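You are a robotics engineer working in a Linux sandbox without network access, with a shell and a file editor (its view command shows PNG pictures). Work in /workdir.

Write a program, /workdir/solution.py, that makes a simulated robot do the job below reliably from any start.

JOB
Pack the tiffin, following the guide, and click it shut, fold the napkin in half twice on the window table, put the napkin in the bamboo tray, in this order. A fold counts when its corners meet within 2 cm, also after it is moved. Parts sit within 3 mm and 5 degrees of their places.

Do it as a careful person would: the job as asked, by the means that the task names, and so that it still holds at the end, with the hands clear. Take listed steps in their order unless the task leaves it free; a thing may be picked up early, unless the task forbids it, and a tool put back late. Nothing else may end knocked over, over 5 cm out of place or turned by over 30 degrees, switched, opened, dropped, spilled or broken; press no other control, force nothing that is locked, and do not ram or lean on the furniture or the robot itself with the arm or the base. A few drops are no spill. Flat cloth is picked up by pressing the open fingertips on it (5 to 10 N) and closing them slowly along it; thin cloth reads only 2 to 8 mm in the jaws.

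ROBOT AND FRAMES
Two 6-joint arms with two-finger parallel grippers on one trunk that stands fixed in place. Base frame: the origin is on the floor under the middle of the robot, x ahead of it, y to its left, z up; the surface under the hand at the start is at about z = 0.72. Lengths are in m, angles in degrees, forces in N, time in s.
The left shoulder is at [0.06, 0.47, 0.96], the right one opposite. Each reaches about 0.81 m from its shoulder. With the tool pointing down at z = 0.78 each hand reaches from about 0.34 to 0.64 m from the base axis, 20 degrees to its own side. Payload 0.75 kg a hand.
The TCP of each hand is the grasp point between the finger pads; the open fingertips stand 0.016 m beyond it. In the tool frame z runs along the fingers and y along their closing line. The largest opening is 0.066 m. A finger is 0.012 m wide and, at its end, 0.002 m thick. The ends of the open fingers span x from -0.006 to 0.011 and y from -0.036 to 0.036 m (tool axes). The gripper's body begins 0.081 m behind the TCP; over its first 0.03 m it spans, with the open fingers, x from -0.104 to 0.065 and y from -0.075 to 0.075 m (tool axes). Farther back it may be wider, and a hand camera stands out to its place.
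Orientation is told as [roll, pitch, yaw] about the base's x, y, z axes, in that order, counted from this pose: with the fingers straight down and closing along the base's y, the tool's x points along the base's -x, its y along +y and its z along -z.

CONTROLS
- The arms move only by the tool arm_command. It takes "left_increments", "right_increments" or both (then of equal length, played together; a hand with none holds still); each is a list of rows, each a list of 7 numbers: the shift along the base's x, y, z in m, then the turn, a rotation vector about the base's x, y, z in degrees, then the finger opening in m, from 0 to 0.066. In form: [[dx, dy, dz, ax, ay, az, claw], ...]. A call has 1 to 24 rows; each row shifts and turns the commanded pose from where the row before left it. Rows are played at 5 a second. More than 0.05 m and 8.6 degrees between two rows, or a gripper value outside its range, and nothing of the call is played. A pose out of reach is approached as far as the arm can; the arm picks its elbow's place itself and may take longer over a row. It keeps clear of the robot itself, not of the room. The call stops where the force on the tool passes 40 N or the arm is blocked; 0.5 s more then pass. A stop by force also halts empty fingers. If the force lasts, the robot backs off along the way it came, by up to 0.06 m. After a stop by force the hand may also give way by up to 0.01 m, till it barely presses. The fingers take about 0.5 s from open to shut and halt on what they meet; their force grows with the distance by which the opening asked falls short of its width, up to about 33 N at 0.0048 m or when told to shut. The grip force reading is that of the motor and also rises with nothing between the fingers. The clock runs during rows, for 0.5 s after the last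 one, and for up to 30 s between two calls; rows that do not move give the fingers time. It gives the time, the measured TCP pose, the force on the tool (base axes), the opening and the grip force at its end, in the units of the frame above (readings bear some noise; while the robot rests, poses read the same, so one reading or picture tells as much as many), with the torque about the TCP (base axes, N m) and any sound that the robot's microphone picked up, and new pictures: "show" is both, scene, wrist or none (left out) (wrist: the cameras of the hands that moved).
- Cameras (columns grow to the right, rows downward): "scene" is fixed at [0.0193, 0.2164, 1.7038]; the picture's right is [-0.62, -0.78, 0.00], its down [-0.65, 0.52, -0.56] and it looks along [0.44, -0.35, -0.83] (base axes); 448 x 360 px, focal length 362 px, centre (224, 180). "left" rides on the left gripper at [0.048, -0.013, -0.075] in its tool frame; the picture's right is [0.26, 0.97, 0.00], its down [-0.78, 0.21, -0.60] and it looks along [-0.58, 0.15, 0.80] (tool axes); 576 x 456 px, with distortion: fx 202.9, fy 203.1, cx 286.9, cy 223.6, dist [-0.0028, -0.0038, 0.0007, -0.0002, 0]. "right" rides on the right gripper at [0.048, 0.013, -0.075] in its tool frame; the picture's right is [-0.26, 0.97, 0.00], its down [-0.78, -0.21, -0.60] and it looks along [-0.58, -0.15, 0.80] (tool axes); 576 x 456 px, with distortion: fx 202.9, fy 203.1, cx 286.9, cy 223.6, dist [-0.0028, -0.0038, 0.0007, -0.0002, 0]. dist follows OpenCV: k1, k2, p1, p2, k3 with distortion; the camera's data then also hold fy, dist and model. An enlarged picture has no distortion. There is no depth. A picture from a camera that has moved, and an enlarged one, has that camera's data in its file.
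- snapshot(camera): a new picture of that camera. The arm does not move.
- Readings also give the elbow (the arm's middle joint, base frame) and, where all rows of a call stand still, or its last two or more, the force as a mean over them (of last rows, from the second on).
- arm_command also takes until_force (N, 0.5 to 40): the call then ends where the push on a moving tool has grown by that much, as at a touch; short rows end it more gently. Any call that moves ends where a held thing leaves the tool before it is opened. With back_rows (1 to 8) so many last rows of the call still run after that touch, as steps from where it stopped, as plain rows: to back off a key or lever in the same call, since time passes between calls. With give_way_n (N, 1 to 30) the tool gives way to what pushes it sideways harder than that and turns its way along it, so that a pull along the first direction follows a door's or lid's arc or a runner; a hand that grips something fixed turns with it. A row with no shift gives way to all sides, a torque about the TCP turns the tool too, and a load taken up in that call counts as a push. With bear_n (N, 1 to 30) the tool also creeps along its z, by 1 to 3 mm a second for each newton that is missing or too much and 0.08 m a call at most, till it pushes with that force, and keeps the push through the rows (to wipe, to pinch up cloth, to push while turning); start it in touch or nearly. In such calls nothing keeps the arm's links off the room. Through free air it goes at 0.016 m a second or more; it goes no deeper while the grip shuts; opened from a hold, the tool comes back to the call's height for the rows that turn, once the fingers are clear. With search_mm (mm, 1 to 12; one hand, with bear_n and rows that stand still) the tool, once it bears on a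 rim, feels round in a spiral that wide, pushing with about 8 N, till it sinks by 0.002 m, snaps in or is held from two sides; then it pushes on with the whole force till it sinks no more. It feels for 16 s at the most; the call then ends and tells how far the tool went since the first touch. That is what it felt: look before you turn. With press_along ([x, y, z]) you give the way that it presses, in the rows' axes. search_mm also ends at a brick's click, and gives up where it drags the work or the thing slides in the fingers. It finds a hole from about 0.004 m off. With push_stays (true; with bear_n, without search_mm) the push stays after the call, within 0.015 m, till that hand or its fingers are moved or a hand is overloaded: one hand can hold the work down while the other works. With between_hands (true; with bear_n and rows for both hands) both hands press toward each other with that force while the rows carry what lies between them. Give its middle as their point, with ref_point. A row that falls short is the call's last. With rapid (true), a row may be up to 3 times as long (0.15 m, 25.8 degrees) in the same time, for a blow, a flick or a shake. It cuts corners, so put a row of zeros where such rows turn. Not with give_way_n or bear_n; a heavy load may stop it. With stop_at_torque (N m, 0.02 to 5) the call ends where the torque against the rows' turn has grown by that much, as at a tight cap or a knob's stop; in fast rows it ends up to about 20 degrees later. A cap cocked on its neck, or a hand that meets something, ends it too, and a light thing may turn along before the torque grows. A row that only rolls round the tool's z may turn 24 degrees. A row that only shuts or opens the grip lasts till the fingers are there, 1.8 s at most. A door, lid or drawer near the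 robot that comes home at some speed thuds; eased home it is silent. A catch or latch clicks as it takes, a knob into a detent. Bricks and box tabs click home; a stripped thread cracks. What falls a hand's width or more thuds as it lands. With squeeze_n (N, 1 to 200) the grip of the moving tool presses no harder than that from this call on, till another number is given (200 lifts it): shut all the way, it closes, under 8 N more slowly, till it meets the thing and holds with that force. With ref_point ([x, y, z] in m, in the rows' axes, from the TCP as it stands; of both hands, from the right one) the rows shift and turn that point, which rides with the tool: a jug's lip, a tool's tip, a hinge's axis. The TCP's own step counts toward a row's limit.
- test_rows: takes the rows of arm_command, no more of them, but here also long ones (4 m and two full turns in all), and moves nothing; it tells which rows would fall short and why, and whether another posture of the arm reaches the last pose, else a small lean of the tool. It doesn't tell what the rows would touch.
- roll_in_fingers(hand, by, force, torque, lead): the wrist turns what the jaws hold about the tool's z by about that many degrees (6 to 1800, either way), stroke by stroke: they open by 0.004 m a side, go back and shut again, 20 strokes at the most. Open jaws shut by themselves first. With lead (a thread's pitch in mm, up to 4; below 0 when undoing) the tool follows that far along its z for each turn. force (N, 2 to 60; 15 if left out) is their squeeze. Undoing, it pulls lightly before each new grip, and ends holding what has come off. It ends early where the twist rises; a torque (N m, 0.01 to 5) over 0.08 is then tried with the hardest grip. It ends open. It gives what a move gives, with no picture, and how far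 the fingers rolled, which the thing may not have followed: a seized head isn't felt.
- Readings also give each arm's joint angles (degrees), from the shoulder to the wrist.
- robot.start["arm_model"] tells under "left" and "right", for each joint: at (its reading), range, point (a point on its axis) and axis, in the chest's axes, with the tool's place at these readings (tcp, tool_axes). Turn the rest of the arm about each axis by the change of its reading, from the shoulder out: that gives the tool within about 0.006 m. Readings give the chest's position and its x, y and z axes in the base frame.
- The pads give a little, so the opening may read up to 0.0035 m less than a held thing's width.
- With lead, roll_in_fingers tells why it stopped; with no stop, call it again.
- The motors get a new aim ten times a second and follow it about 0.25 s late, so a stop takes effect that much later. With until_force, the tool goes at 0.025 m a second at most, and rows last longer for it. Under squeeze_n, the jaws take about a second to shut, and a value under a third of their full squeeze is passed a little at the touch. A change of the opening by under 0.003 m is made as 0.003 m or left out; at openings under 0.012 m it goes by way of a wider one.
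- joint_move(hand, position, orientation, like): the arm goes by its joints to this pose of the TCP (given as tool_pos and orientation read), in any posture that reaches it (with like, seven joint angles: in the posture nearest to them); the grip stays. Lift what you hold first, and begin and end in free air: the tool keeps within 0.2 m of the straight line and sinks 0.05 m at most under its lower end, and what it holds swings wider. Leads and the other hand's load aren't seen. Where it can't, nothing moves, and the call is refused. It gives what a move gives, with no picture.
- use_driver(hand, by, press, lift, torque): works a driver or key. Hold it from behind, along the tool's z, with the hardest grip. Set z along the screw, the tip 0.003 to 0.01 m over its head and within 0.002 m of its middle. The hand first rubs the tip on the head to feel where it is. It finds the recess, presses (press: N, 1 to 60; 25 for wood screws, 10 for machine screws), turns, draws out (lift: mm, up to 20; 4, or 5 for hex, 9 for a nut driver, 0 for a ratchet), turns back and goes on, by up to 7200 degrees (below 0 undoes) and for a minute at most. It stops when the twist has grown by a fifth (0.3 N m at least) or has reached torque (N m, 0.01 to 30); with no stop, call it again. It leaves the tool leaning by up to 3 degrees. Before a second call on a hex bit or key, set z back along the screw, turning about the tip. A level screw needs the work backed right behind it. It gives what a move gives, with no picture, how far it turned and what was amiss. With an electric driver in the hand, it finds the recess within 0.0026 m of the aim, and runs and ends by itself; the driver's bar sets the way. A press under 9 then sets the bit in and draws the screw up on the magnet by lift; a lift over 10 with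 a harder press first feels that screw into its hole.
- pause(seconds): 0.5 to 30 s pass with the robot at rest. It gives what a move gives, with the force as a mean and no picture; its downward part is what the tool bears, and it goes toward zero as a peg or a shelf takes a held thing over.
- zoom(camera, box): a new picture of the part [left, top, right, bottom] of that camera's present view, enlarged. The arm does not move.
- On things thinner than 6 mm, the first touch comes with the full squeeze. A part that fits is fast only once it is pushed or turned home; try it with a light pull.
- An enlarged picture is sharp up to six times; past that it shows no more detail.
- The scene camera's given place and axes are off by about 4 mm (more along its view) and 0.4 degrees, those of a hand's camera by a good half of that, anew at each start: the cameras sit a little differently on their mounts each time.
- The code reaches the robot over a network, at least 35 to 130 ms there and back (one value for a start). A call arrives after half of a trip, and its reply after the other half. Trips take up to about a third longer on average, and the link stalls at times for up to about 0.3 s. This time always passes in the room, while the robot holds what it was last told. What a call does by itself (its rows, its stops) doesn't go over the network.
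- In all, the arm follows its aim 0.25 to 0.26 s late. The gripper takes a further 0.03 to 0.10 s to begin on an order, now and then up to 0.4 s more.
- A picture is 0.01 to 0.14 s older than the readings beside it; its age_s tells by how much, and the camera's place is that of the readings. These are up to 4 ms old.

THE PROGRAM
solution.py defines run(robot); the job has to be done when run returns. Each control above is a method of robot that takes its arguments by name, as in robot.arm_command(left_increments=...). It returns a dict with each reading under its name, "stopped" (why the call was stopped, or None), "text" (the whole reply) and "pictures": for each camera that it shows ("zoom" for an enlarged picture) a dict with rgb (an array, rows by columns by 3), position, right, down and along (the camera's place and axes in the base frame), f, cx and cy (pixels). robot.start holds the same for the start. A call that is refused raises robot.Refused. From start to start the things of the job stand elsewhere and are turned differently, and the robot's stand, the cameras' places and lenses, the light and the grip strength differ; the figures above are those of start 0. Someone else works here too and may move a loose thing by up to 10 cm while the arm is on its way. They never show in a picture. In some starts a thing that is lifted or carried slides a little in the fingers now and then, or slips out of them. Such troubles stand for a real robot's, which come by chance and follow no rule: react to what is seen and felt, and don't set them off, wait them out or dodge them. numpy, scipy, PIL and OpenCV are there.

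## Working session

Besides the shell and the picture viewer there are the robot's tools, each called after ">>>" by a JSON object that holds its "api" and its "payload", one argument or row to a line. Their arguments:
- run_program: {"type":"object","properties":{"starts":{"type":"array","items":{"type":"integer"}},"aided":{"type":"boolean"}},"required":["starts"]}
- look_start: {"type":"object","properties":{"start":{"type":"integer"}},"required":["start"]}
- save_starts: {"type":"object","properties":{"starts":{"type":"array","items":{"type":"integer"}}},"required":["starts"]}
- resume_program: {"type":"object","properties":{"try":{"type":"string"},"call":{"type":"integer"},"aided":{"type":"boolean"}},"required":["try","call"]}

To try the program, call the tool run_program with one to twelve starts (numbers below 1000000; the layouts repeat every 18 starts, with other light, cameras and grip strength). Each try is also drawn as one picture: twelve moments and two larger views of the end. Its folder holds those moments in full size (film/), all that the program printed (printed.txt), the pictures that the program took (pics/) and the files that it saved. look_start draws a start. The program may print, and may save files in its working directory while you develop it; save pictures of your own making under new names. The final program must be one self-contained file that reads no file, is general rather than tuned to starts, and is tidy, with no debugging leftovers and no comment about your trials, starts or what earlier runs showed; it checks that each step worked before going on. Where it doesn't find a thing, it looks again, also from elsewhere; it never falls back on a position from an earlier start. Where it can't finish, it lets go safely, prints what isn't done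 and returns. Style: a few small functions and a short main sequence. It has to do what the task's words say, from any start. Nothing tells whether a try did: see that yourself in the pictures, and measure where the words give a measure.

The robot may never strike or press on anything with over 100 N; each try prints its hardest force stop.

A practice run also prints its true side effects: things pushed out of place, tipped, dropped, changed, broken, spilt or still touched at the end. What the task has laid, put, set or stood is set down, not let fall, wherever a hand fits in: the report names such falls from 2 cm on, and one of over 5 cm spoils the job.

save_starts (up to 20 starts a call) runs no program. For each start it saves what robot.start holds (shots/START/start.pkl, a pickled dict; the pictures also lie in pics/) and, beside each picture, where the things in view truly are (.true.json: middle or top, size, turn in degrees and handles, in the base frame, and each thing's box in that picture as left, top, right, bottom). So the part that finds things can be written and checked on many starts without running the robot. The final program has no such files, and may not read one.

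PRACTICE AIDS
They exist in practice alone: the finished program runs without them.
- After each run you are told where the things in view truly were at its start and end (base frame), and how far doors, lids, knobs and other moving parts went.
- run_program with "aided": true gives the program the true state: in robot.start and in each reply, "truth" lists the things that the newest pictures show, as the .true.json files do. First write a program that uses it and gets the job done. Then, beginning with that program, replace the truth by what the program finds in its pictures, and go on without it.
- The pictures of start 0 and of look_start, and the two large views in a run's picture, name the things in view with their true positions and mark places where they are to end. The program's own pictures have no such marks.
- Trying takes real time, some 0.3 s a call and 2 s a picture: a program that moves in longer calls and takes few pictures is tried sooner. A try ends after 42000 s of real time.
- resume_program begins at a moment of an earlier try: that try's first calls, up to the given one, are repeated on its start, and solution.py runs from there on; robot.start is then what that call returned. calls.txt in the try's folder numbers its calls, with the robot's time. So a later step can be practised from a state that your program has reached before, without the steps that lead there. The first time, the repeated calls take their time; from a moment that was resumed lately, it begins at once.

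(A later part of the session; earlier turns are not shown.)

View /workdir/v/a.png

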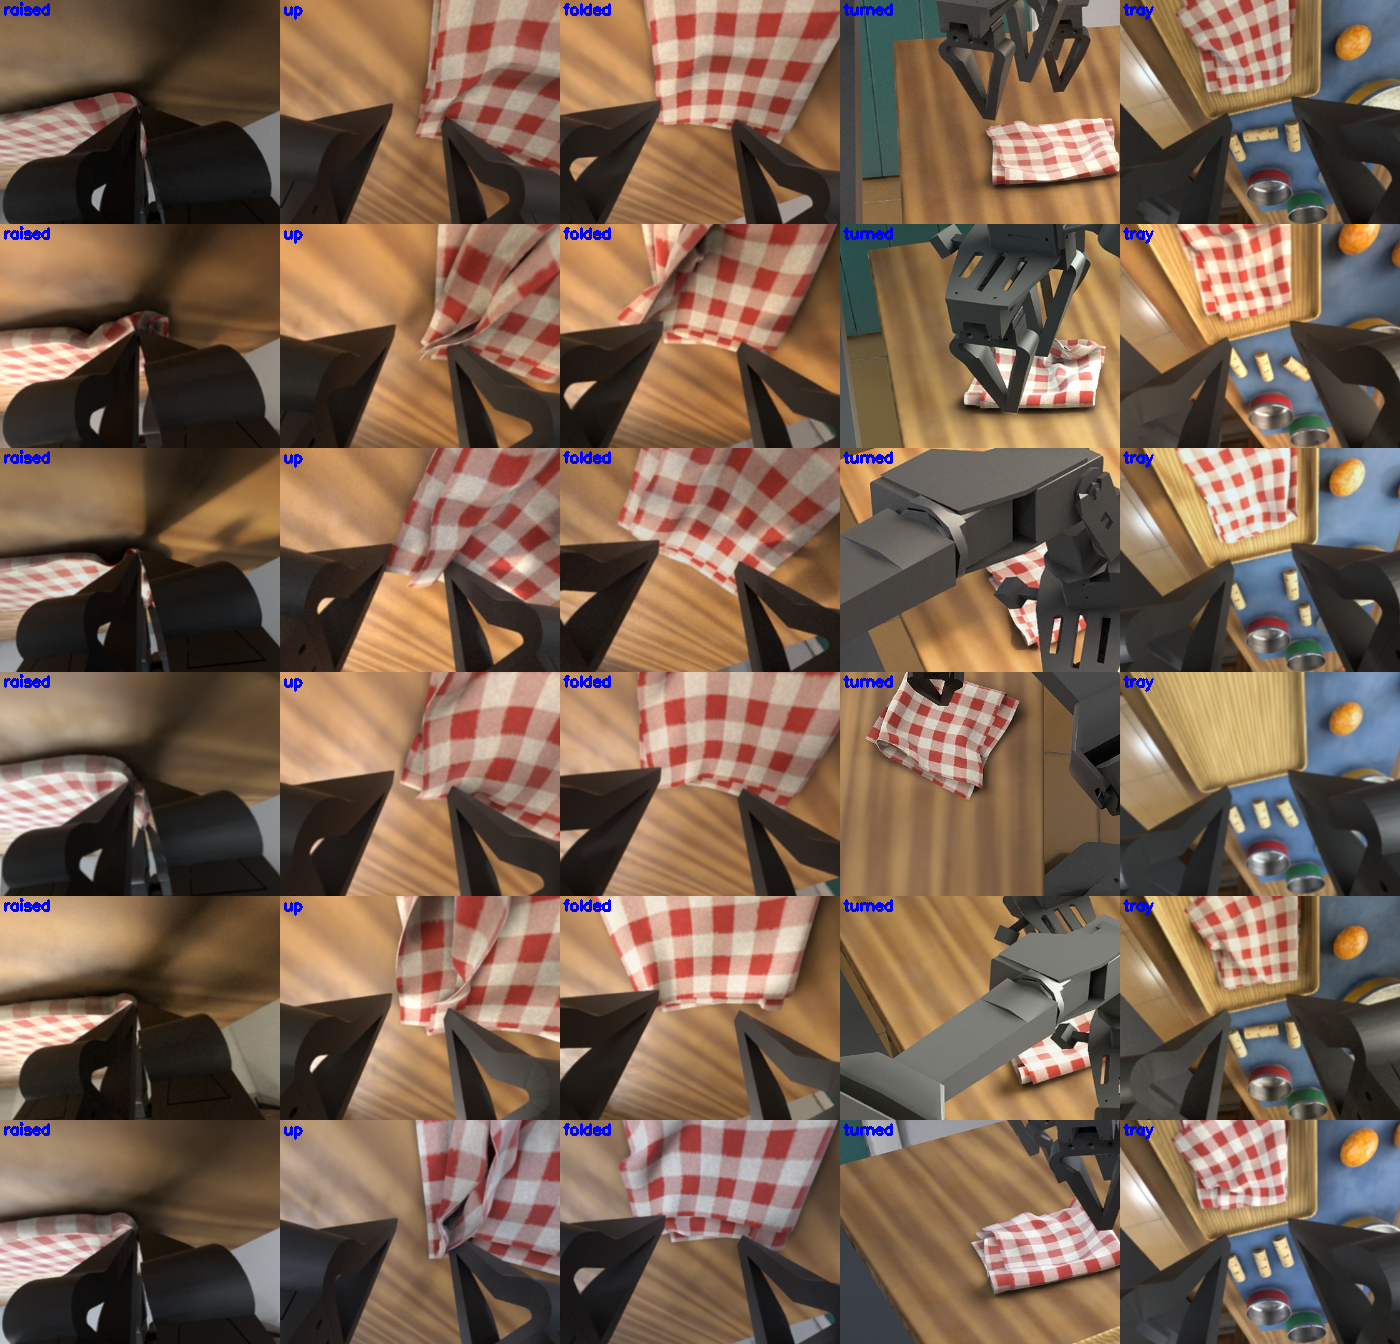

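```bash
cd /workdir; cat > an14.py <<'E'
import pickle,numpy as np,runpy,sys,cv2
G=runpy.run_path('lib.py'); globals().update({k:v for k,v in G.items() if not k.startswith('__')}); D=np.radians
np.set_printoptions(suppress=True,precision=1)
import re
def load(run):
    st=pickle.load(open('runs/%s/state.pkl'%run,'rb'))
    class Rb: start=dict(pickle.load(open('shots/10/start.pkl','rb')),arm_model=st['model'])
    A={s:Arm(Rb,s) for s in('left','right')}
    for s in A: A[s].offsets,A[s].mount=st[s[0].upper()]
    def view(e):
        arm=A[e['side']]; arm.q,arm.width=e['q'],e['width']; return View(e['pic'],arm),arm
    return st['log'],view
def cs(e): return np.array([o for o in e['truth'] if o['name']=='napkin'][0]['own_corners'])
def rect(v,p,s,t,marks=(),tag=''):
    way=SECOND_WAY; ahead=heading(way); out=heading(way+np.pi/2)
    S,T=np.arange(*s,.0005),np.arange(*t,.0005); grid=at(p,TABLE_Z+.001)+S[None,:,None]*ahead+T[:,None,None]*out
    im=np.ascontiguousarray(sample(v.rgb,v.project(grid))[...,::-1].clip(0,255).astype(np.uint8))
    for m,c in marks: cv2.drawMarker(im,(int(((m-p)@ahead-s[0])*2000),int(((m-p)@out-t[0])*2000)),c,markerSize=10)
    cv2.putText(im,tag,(3,14),0,.45,(255,0,0),1); return im
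if __name__=='__main__':
  a,b,c=[],[],[]; ahead=heading(SECOND_WAY); out=heading(SECOND_WAY+np.pi/2); B=np.array([ahead,out])
  for run in sys.argv[1:]:
    log,view=load(run); i=[k for k,e in enumerate(log) if e['tag']=='raised'][0]; j=[k for k,e in enumerate(log) if e['tag']=='set'][0]
    v,arm=view(log[i-1]); end=at(arm.tip-.035*ahead,TABLE_Z)
    def h(t):
        try: return round(1e3*hem(v,end+t*out,-ahead))
        except Mishap: return None
    a.append(rect(v,end,(-.04,.075),(-.04,.06),[(end,(255,0,0))],run[-7:]))
    far=np.r_[eval(re.search(r'far (\[.*?\])',open('runs/%s/printed.txt'%run).read())[1]),720]/1e3
    v,arm=view(log[j-1]); c1=cs(log[j-1]); k=c1[:,2].argsort()[:2]; b.append(rect(v,far,(-.07,.045),(-.08,.03),[(far,(255,0,0))]))
    v,arm=view(log[j]); c.append(rect(v,far,(-.07,.045),(-.08,.03),[(far,(255,0,0)),(at(arm.tip,.72),(0,255,0))]))
    print(run,[h(t) for t in(.01,.018,.026,.034,.042)],'looks',j-i-1,'moved',B@(cs(log[j])[k]-c1[k]).mean(0)*1e3,'tip',B@(arm.tip-far)*1e3)
  cv2.imwrite('v/a.png',np.vstack([np.hstack(x) for x in(a,b,c)]))
E
python3 an14.py 120_start{5,11,18,19,23,28}
```

```text
120_start5 [None, None, None, None, None] looks 1 moved [7.6 3.1] tip [-21.2 -15.4]
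120_start11 [None, None, -28, -28, -25] looks 1 moved [4.8 1.3] tip [-20.5 -15.6]
120_start18 [None, -21, -21, -21, -24] looks 1 moved [6.8 1.8] tip [-21.2 -15.2]
120_start19 [None, None, None, -28, -28] looks 1 moved [ 1.7 -1. ] tip [-22.4 -15. ]
120_start23 [None, None, None, None, None] looks 1 moved [-1.   6.3] tip [-21.4 -16.5]
120_start28 [None, None, None, None, None] looks 1 moved [-4.5  7.2] tip [-22.4 -15.4]
```

View /workdir/v/a.png

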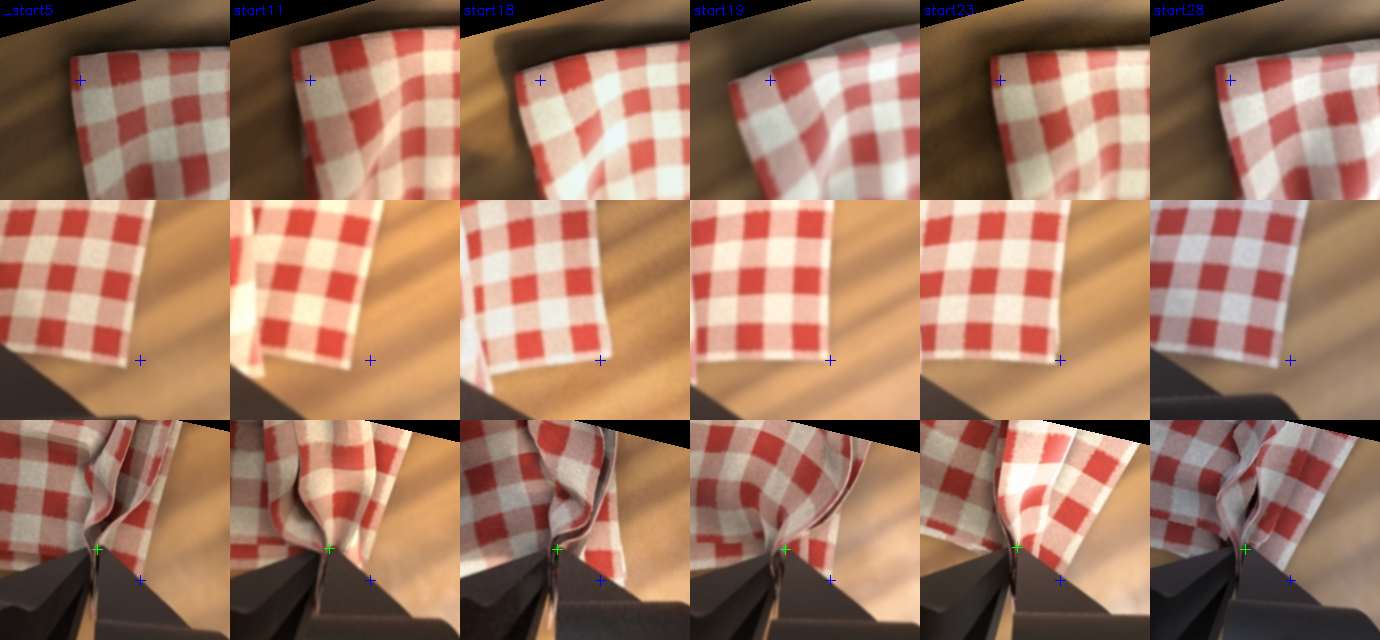

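```bash
cd /workdir && cp src/70_napkin.py old/70_napkin_H.py && python3 - <<'E'
s=open('src/70_napkin.py').read()
s=s.replace('''def find_corner(view, corner, *outwards):
    """The napkin's corner near a guess, between the edges that face these two ways."""
    for outward, other in (outwards, outwards[::-1]) * 2:
        corner = corner + outward * hem(view, corner - 0.034 * other, outward)
    return corner
''','''def weave(view, point, way):
    """The bearing, near a guess, along which the checks run round a point."""
    steps, ways = np.arange(-0.036, 0.0361, 0.002), way + np.radians(np.arange(-20, 20.1, 0.5))
    red, seen = redness(view, point, heading(0), steps, steps)
    places, red = np.stack(np.meshgrid(steps, steps, indexing="ij"), -1)[seen], np.minimum(red[seen], 0.12)
    strength = sum(np.abs((red - red.mean()) @ np.exp(2j * np.pi / CHECKS * places @ [np.cos(ways + a), np.sin(ways + a)])) for a in (0, np.pi / 2))
    return ways[strength.argmax()]


def find_corner(view, corner, way, end):
    """An open corner near a guess, at the far (1) or near (-1) end of the doubled napkin; and the way that this lies."""
    for _ in range(2):
        way = weave(view, corner - 0.04 * (end * heading(way) + heading(way + np.pi / 2)), way)
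        outwards = end * heading(way), heading(way + np.pi / 2)
        for outward, other in (outwards, outwards[::-1]):
            corner = corner + outward * hem(view, corner - 0.032 * other, outward)
    return corner, way
''')
s=s.replace("corner, lies = find_corner(look(arm), goal, -heading(way), heading(way + np.pi / 2)), way","corner, lies = find_corner(look(arm), goal, way, -1)")
a=s.index('def lay_over('); b=s.index('def smooth(')
s=s[:a]+'''def hem_poses(left, right, tip, way, lean):
    """Both hands' poses on the taut hem, the left fingertips at tip: leant apart, and backward as far as the reach allows."""
    rots = [leaning(-lean, way) @ hand_pose(way + np.pi / 2, side, way + np.pi / 2) for side in APART]
    return {left: left.reaching(tip, rots[0], way),
            right: right.reaching(tip - (SPAN + 0.01) * heading(way + np.pi / 2) + 0.003 * UP, rots[1], way + np.pi)}


def lay_over(left, right, way):
    """Lift the held hem, which draws the far end nearer, and lay it on that end; give that corner and the way."""
    def through(*places):
        sweep({arm: [hem_poses(left, right, at(point, TABLE_Z + height), way, lean)[arm] for point, height, lean in places]
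               for arm in (left, right)}, 0.015)

    start = left.tip
    through((start, 0.04, 0.1))
    way, top = way - 0.15, start + 0.1 * heading(way + np.pi - 0.25)
    through((0.5 * (start + top), 0.1, 0.4), (top, 0.17, 0.6), (top, 0.17, 0.6), (top + 0.02 * heading(way), 0.125, 0.4))
    far = beside(top, way, 0.135, -INSET)
    for ahead, height in ((0.04, 0.1), (0.055, 0.08), (0.07, 0.065), (None, None)):
        if ahead is None:
            raise Mishap("the napkin's far corner is not in sight")
        through((top + ahead * heading(way), height, LOOK_LEAN))
        with suppress(Mishap):
            far, way = find_corner(look(left), far, way, 1)
            break
    DEBUG("far", far, way)
    spot = beside(far, way, -SHORT, INSET - WIDE)
    through((spot - 0.03 * heading(way), 0.05, BACK), (spot - 0.006 * heading(way), 0.02, BACK))
    settle(hem_poses(left, right, spot + SET_Z * UP, way, BACK), 0.002)
    DEBUG("set", left, way)
    return far, way


def slip_out(arms, way):
    """Open a little and withdraw forward, so that the standing hem falls that way."""
    for opening, ahead, rise in OUT:
        for arm in arms:
            arm.opening = opening
        sweep({arm: [arm.reaching(arm.tip + ahead * heading(way) + rise * UP, arm.rot, way)] for arm in arms}, 0.005)


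'''+s[b:]
a=s.index('    rots = {left: hand_pose(way + np.pi / 2, -0.3'); b=s.index('    smooth(left, beside(far')
s=s[:a]+'''    rots = [hand_pose(way + np.pi / 2, side, way + np.pi / 2) for side in APART]
    left.move(*tip_pose(at(left.tip, TABLE_Z + 0.01), rots[0]), step=0.01)
    pinch_end(right, rots[1], beside(corner, way, 0, INSET + SPAN), way)
    far, way = lay_over(left, right, way)
    slip_out((left, right), way)
    DEBUG("up", left, way)
    right.move(*right.reaching(right.tip + 0.06 * UP + 0.08 * heading(way - 0.5), right.rot))
'''+s[b:]
s=s.replace("END_IN, RLEAN, SET_Z, RISE, PUSH = 0.008, 0.52, 0.008, 0.012, 0.018","END_IN, APART, SET_Z, BACK, LOOK_LEAN = 0.008, (-0.27, 0.52), 0.007, 0.5, 0.2\nOUT = ((0.008, 0.007, 0.006), (0.02, 0.016, 0.01), (0.02, 0.015, 0.012))")
s=s.replace("SHORT, WIDE = 0.022, -0.002","SHORT, WIDE = 0.022, -0.002")
open('src/70_napkin.py','w').write(s)
s=open('t_h.py').read()
s=s.replace("hem=lambda *a:0,","hem=lambda *a:0,weave=lambda v,p,w:w,")
s=s.replace("if tag=='far': return p('Rw %.1f'%(R.width*1e3),'far',m(a[0][:2]))","if tag=='far': c=corners(d); d.k=c[:,2].argsort()[:2]; d.c=c[d.k].mean(0); return p('Rw %.1f'%(R.width*1e3),'far',m(a[0][:2]),round(np.degrees(a[1])))")
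s=s.replace("if tag=='set': a[0] is L and d.look(L,tag); return a[0] is L and p(","if tag=='set': cam(L,tag); return p('moved',m((corners(d)[d.k].mean(0)-d.c)[:2]),'b%.0f'%np.degrees(-L.rot[:,2]@heading(a[1])),")
s=s.replace("if tag=='face': cam(L,tag);","if tag=='face': d.look(L,tag);")
open('t_h.py','w').write(s)
E
cat t_common.py t_h.py t55.py > t.py; ./build.sh t.py; for n in .21 .28; do DRY=1 NEAR=$n python3 dry.py 10 | grep -v "hands [012] " | cut -c1-200 | grep -v "near! .*hands [12][0-9] trunk [0-9][0-9]" | tail -22; done
cat > an15.py <<'E'
from an14 import *
ahead=heading(SECOND_WAY); out=heading(SECOND_WAY+np.pi/2); b=[]
for run in sys.argv[1:]:
    log,view=load(run); i=[k for k,e in enumerate(log) if e['tag']=='raised'][0]; j=[k for k,e in enumerate(log) if e['tag']=='set'][0]
    v,arm=view(log[i-1]); end=at(arm.tip-.035*ahead,TABLE_Z)
    def h(t):
        try: return round(1e3*hem(v,end+t*out,-ahead))
        except Mishap: return None
    print([h(t) for t in(.01,.018,.026,.034,.042)],end=' ')
    far=np.r_[eval(re.search(r'far (\[.*?\])',open('runs/%s/printed.txt'%run).read())[1]),720]/1e3
    v,arm=view(log[j-1]); R=[find_corner(v,far+np.r_[e,0],SECOND_WAY,1) for e in ((0,0),(.02,0),(0,-.025),(-.015,.015))]; print([((c-far)[:2]*1e3).round().tolist()+[round(np.degrees(w))] for c,w in R])
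    b.append(rect(v,far,(-.07,.045),(-.08,.03),[(R[0][0],(255,0,0))]))
cv2.imwrite('v/a.png',np.hstack(b))
E
python3 an15.py 120_start{5,11,18,19,23,28}
```

```text
survey [410,100,720] [400,70,720] 0
survey [428,16,720] [417,10,720] -160
face l [398,303,722] q[ -2  45 120  81  58 -73] l57 r [309,-330,951] q[ 29 -10 120   0  71  57] l0 
back l [401,164,740] q[ 39  34 105  11  29  60] l13 r [454,-46,835] q[ 46  51  48   4  76 -45] l5 
  [near! call 78 hands 14 trunk 9 table 34]
  [near! call 79 hands 14 trunk 9 table 31]
far l [389,223,820] q[33 35 85  6 78 54] l19 r [305,193,831] q[ 73  59  43 -15  43  65] l37 
set l [414,154,727] q[40 64 50  4 93 63] l26 r [329,122,731] q[ 66  55  74 -17  11  68] l40 
up l [429,118,755] q[40 64 42  7 94 63] l21 r [341,87,763] q[63 46 84 -8  9 58] l40 
folded l [403,166,749] q[40 37 94  3 47 60] l2 r [330,8,824] q[ 60  28 106  11   6  36] l40 
survey [344,167,720] [400,45,720] 30
survey [380,0,720] [380,0,720] 180
dry ok 264.8000000000001 149
survey [480,100,720] [400,70,720] 0
survey [428,16,720] [417,10,720] -160
face l [418,303,722] q[ -2  46 115  79  59 -69] l57 r [309,-330,951] q[ 29 -10 120   0  71  57] l0 
back l [411,164,740] q[ 38  35 103  11  30  60] l13 r [464,-47,834] q[ 45  53  45   4  78 -46] l5 
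far l [400,223,820] q[32 36 83  6 80 53] l19 r [315,194,832] q[ 72  60  40 -14  44  64] l37 
set l [424,154,727] q[39 64 49  4 91 62] l24 r [339,122,731] q[ 65  55  73 -12  12  63] l40 
up l [439,119,756] q[39 64 42  8 93 61] l19 r [351,87,762] q[62 47 83 -3 10 51] l40 
folded l [411,164,749] q[40 38 92  3 49 59] l2 r [340,8,824] q[ 59  29 104  16   7  29] l40 
survey [353,165,720] [400,45,720] 30
survey [380,0,720] [380,0,720] 180
dry ok 264.00000000000017 149
[6, 6, 5, -3, 2] [[-1.0, 8.0, -52], [-1.0, 7.0, -52], [-1.0, 8.0, -52], [-1.0, 7.0, -52]]
[10, -10, -30, 3, 3] [[2.0, 15.0, -47], [2.0, 15.0, -48], [2.0, 16.0, -48], [2.0, 15.0, -47]]
[13, 13, 13, -19, 1] [[-2.0, -3.0, -64], [-1.0, -3.0, -64], [-1.0, -3.0, -65], [-2.0, -3.0, -65]]
[-2, 21, 21, 20, -30] [[-1.0, 1.0, -60], [-1.0, 0.0, -60], [-0.0, 1.0, -60], [-1.0, -0.0, -60]]
[6, 6, 5, 1, 2] [[-0.0, 2.0, -58], [-0.0, 2.0, -58], [-0.0, 2.0, -58], [-0.0, 2.0, -58]]
[8, 8, 7, -20, -2] [[-1.0, 9.0, -50], [-1.0, 9.0, -50], [-1.0, 8.0, -50], [-1.0, 9.0, -50]]
```

View /workdir/v/a.png

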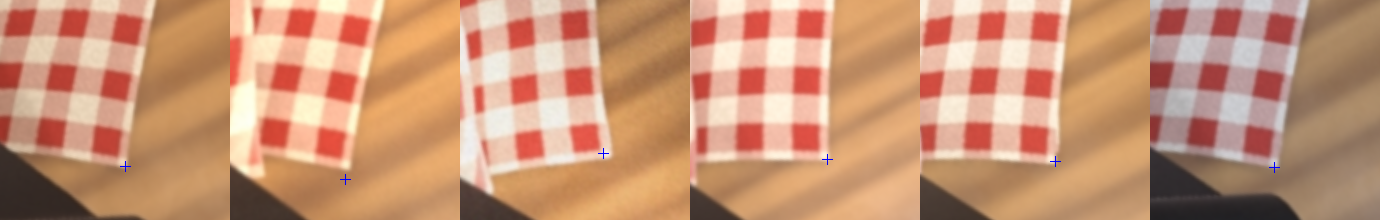

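```bash
cd /workdir && python3 - <<'E'
s=open('src/70_napkin.py').read()
s=s.replace('''    pattern = np.abs((red - (red * seen).sum(1, keepdims=True) / count) * seen / count @ np.exp(2j * np.pi * across / CHECKS))
''','''    pattern = (np.abs(red - (red * seen).sum(1, keepdims=True) / count) * seen / count).sum(1)
''').replace("np.clip(pattern - 0.01, -0.006, 0.006)","np.clip(pattern - HEM_T, -0.006, 0.006)").replace("0.007, 0.5, 0.2\n","0.007, 0.36, 0.2\nHEM_T = 0.014\n")
s=s.replace("steps, across = np.arange(-0.045, 0.045, 0.001), np.arange(-CHECKS, CHECKS, 0.001)","steps, across = np.arange(-0.045, 0.045, 0.001), np.arange(-0.021, 0.021, 0.001)").replace("clear = count[:, 0] > 30","clear = count[:, 0] > 26").replace("corner - 0.032 * other","corner - 0.026 * other")
open('src/70_napkin.py','w').write(s)
E
for T in 0.010 0.014 0.018; do sed -i "s/^HEM_T = .*/HEM_T = $T/" src/70_napkin.py; ./build.sh t.py; echo T=$T; python3 an15.py 120_start{5,11,18,19,23,28} 2>&1 | tail -6 | sed 's/\.0//g'; done
```

```text
T=0.010
  File "lib.py", line 1285, in find_corner
    corner = corner + outward * hem(view, corner - 026 * other, outward)
                                ~~~^^^^^^^^^^^^^^^^^^^^^^^^^^^^^^^^^^^^^^^
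  File "lib.py", line 1266, in hem
    raise Mishap("the napkin's edge is not in sight")
<run_path>.Mishap: the napkin's edge is not in sight
T=0.014
  File "lib.py", line 1285, in find_corner
    corner = corner + outward * hem(view, corner - 026 * other, outward)
                                ~~~^^^^^^^^^^^^^^^^^^^^^^^^^^^^^^^^^^^^^^^
  File "lib.py", line 1266, in hem
    raise Mishap("the napkin's edge is not in sight")
<run_path>.Mishap: the napkin's edge is not in sight
T=0.018
[6, 5, 4, 3, 2] [[-2, 7, -52], [-2, 8, -51], [-2, 8, -52], [-1, 8, -51]]
[10, 8, 7, 6, -10] [[-1, 13, -47], [-1, 13, -48], [-1, 13, -48], [-1, 13, -48]]
[13, 13, 13, 5, 5] [[-2, -3, -64], [-1, -3, -64], [-2, -3, -64], [-2, -3, -65]]
[21, 21, 21, 19, 10] [[-2, 1, -60], [-2, 1, -60], [-2, 1, -60], [-1, 1, -60]]
[6, 5, 3, 3, 2] [[-2, 3, -57], [-2, 3, -57], [-2, 3, -57], [-1, 3, -57]]
[8, 8, 7, 3, 2] [[-2, 9, -50], [-2, 8, -50], [-2, 8, -50], [-2, 8, -50]]
```

```bash
cd /workdir && cat > an16.py <<'E'
from an14 import *
for run in sys.argv[1:]:
    log,view=load(run); j=[k for k,e in enumerate(log) if e['tag']=='set'][0]
    far=np.r_[eval(re.search(r'far (\[.*?\])',open('runs/%s/printed.txt'%run).read())[1]),720]/1e3
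    v,arm=view(log[j-1]); c,w=find_corner(v,far,SECOND_WAY,1)
    for o,q in ((heading(w),heading(w+np.pi/2)),(heading(w+np.pi/2),heading(w)))[:1]:
        red,seen=redness(v,c-.026*q,o,np.arange(-.04,.045,.004),np.arange(-.021,.021,.001)); raw=red; red=np.minimum(red,.12); count=seen.sum(1,keepdims=True)+1e-6
        print(run[-7:],((np.abs(red - (red * seen).sum(1, keepdims=True) / count) * seen / count).sum(1)*1e3).round().astype(int).tolist(),np.percentile(raw[:9],[10,50,90]).round(2).tolist(),raw[-6:].mean().round(3))
E
python3 an16.py 120_start{5,11,18,19,23,28}
```

```text
_start5 [26, 26, 42, 28, 28, 28, 29, 25, 26, 43, 19, 8, 7, 8, 8, 8, 6, 5, 5, 6, 6, 6] [0.0, 0.06, 0.34] 0.007
start11 [24, 26, 47, 40, 39, 45, 27, 27, 29, 51, 19, 10, 9, 8, 8, 9, 9, 7, 8, 8, 8, 8] [-0.03, 0.07, 0.34] 0.012
start18 [43, 41, 45, 17, 15, 17, 43, 38, 37, 40, 20, 8, 10, 9, 7, 9, 10, 9, 8, 10, 10, 8] [-0.01, 0.04, 0.31] 0.011
start19 [26, 25, 38, 28, 28, 28, 32, 27, 27, 41, 24, 5, 5, 5, 6, 5, 4, 4, 3, 3, 4, 4] [-0.0, 0.06, 0.33] 0.012
start23 [31, 32, 42, 23, 22, 23, 37, 32, 32, 43, 19, 7, 7, 8, 7, 7, 7, 7, 6, 7, 6, 6] [-0.0, 0.05, 0.32] 0.0
start28 [24, 24, 30, 24, 23, 23, 33, 24, 24, 29, 22, 8, 7, 7, 7, 7, 8, 8, 7, 8, 8, 8] [0.01, 0.07, 0.32] 0.005
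```

```bash
cd /workdir && python3 - <<'E'
s=open('src/70_napkin.py').read()
s=s.replace("np.clip(pattern - HEM_T, -0.006, 0.006)","np.clip(pattern - 0.018, -0.005, 0.008)").replace("HEM_T = 0.018\n","")
a=s.index('def pinch_end('); b=s.index('def hem_poses(')
s=s[:a]+'''def pinch_edge(arm, rot, edge, inward):
    """Stand an edge up in the jaws: one fingertip holds the cloth down while the other comes from outside."""
    arm.opening = 0.034
    press_on({arm: tip_pose(edge + END_IN * inward, rot)})
    widths = [*np.arange(0.03, 0.0105, -0.004), 0, 0]
    play({arm: [[*0.002 * inward, 0, 0, 0, width] for width in widths] + [[0] * 7] * 2}, **PRESS)
    arm.opening = 0.0
    lift_off([arm], 0.01)
    DEBUG("see", "raised", arm)
    if arm.width < 0.0005:
        raise Mishap("the napkin's edge is not in the fingers")


def pinch_hem(arm, rot, spot, way):
    """Pinch the hem near this point, found by sight."""
    ahead, arm.opening = heading(way), OPEN
    arm.move(*arm.reaching(spot + 0.035 * ahead + 0.06 * UP, rot))
    shift = hem(look(arm), beside(spot, way, 0, -0.014), -ahead)
    DEBUG("end", shift)
    pinch_edge(arm, rot, spot - shift * ahead, ahead)


'''+s[b:]
s=s.replace("    pinch_end(right, rots[1]","    pinch_hem(right, rots[1]")
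a=s.index('def put_napkin('); b=s.index('def folds(')
s=s[:a]+'''def put_napkin(arm, box, tray):
    """Pinch the folded napkin by its last crease and draw it over the rim into the tray."""
    arm.opening, ahead = OPEN, box.angle + np.pi / 2
    pose = hover({arm: tip_pose(box.middle + box.sides[1] / 2 * box.axes[1], hand_pose(ahead - np.pi / 2))}, box)[arm]
    pinch_edge(arm, pose[1], pose[0] + pose[1] @ TIP, -box.axes[1])
    DEBUG("shut", [arm], [])
    inward = wrap(tray.yaw, np.pi / 2) - np.pi / 2
    way = [(at(arm.tip + 0.01 * heading(ahead), TABLE_Z + 0.02), 0, 0.2)]
    way += [(at(tray.pos + along * heading(inward), z), wrap(inward - ahead), 0.3)
            for along, z in ((-0.115, 0.765), (-0.075, 0.767), (0.015, 0.758), (0.04, 0.742))]
    settle(carry({arm: (np.zeros(3), pose[1])}, ahead, way, 0.01), 0.003)
    DEBUG("see", "down", arm)
    slip_out([arm], inward)
    arm.move(arm.pos + 0.1 * UP)
    DEBUG("left", inward)


'''+s[b:]
s=s.replace("KEEL = (0.046, 0.03, 0.018)\n","")
open('src/70_napkin.py','w').write(s)
E
cat t_common.py t_h.py t55.py > t.py; ./build.sh t.py; for n in ".21 .31,-.30" ".28 .42,-.24"; do set -- $n; DRY=1 NEAR=$1 TRAY=$2 python3 dry.py 10 | grep -v "hands [012] " | cut -c1-200 | grep -v "near! .*hands [12][0-9] trunk [0-9][0-9]" | tail -9; done
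```

```text
  [near! call 79 hands 14 trunk 9 table 31]
far l [389,223,820] q[33 35 85  6 78 54] l19 r [305,193,831] q[ 73  59  43 -15  43  65] l37 
set l [414,154,727] q[40 63 51  4 91 63] l25 r [330,122,731] q[ 68  56  68 -24  23  71] l35 
up l [429,118,756] q[40 63 44  7 92 62] l20 r [341,87,763] q[ 65  48  79 -22  20  68] l35 
folded l [403,166,749] q[40 37 94  3 47 60] l2 r [330,8,824] q[ 62  29 101 -21  15  65] l35 
survey [344,167,720] [400,45,720] 30
survey [380,0,720] [380,0,720] 180
TROUBLE the right arm cannot reach [ 0.306 -0.345  0.757]
dry ok 243.80000000000013 138
face l [418,303,722] q[ -2  46 115  79  59 -69] l57 r [309,-330,951] q[ 29 -10 120   0  71  57] l0 
back l [411,164,740] q[ 38  35 103  11  30  60] l13 r [464,-47,834] q[ 45  53  45   4  78 -46] l5 
far l [400,223,820] q[32 36 83  6 80 53] l19 r [315,194,832] q[ 72  60  40 -14  44  64] l37 
set l [424,155,727] q[38 63 51  5 90 61] l23 r [340,122,731] q[ 67  57  67 -22  23  69] l35 
up l [440,119,756] q[39 63 44  8 91 61] l19 r [351,87,763] q[ 64  48  78 -20  20  65] l35 
folded l [411,164,749] q[40 38 92  3 49 60] l2 r [340,8,824] q[ 61  30 100 -18  16  61] l35 
survey [353,165,720] [400,45,720] 30
survey [380,0,720] [380,0,720] 180
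dry ok 275.40000000000015 151
```

```bash
cd /workdir && python3 - <<'E'
s=open('src/70_napkin.py').read()
s=s.replace("box.axes[1], hand_pose(ahead - np.pi / 2))}","box.axes[1], hand_pose(ahead + np.pi / 2))}").replace("carry({arm: (np.zeros(3), pose[1])}, ahead, way, 0.01)","carry({arm: (np.zeros(3), leaning(0.15, 0) @ pose[1])}, ahead, way, 0.01)").replace("wrap(inward - ahead), 0.3)","wrap(inward - ahead), 0.2)")
open('src/70_napkin.py','w').write(s)
E
cat t_common.py t_h.py t55.py > t.py; ./build.sh t.py; for n in ".21 .31,-.30" ".28 .42,-.24"; do set -- $n; DRY=1 NEAR=$1 TRAY=$2 python3 dry.py 10 | grep -v "hands [012] " | cut -c1-200 | grep -v "near! .*hands [12][0-9] trunk [0-9][0-9]" | tail -3; done
```

```text
survey [344,167,720] [400,45,720] 30
survey [380,0,720] [380,0,720] 180
dry ok 265.0000000000001 150
survey [353,165,720] [400,45,720] 30
survey [380,0,720] [380,0,720] 180
dry ok 262.6000000000002 150
```

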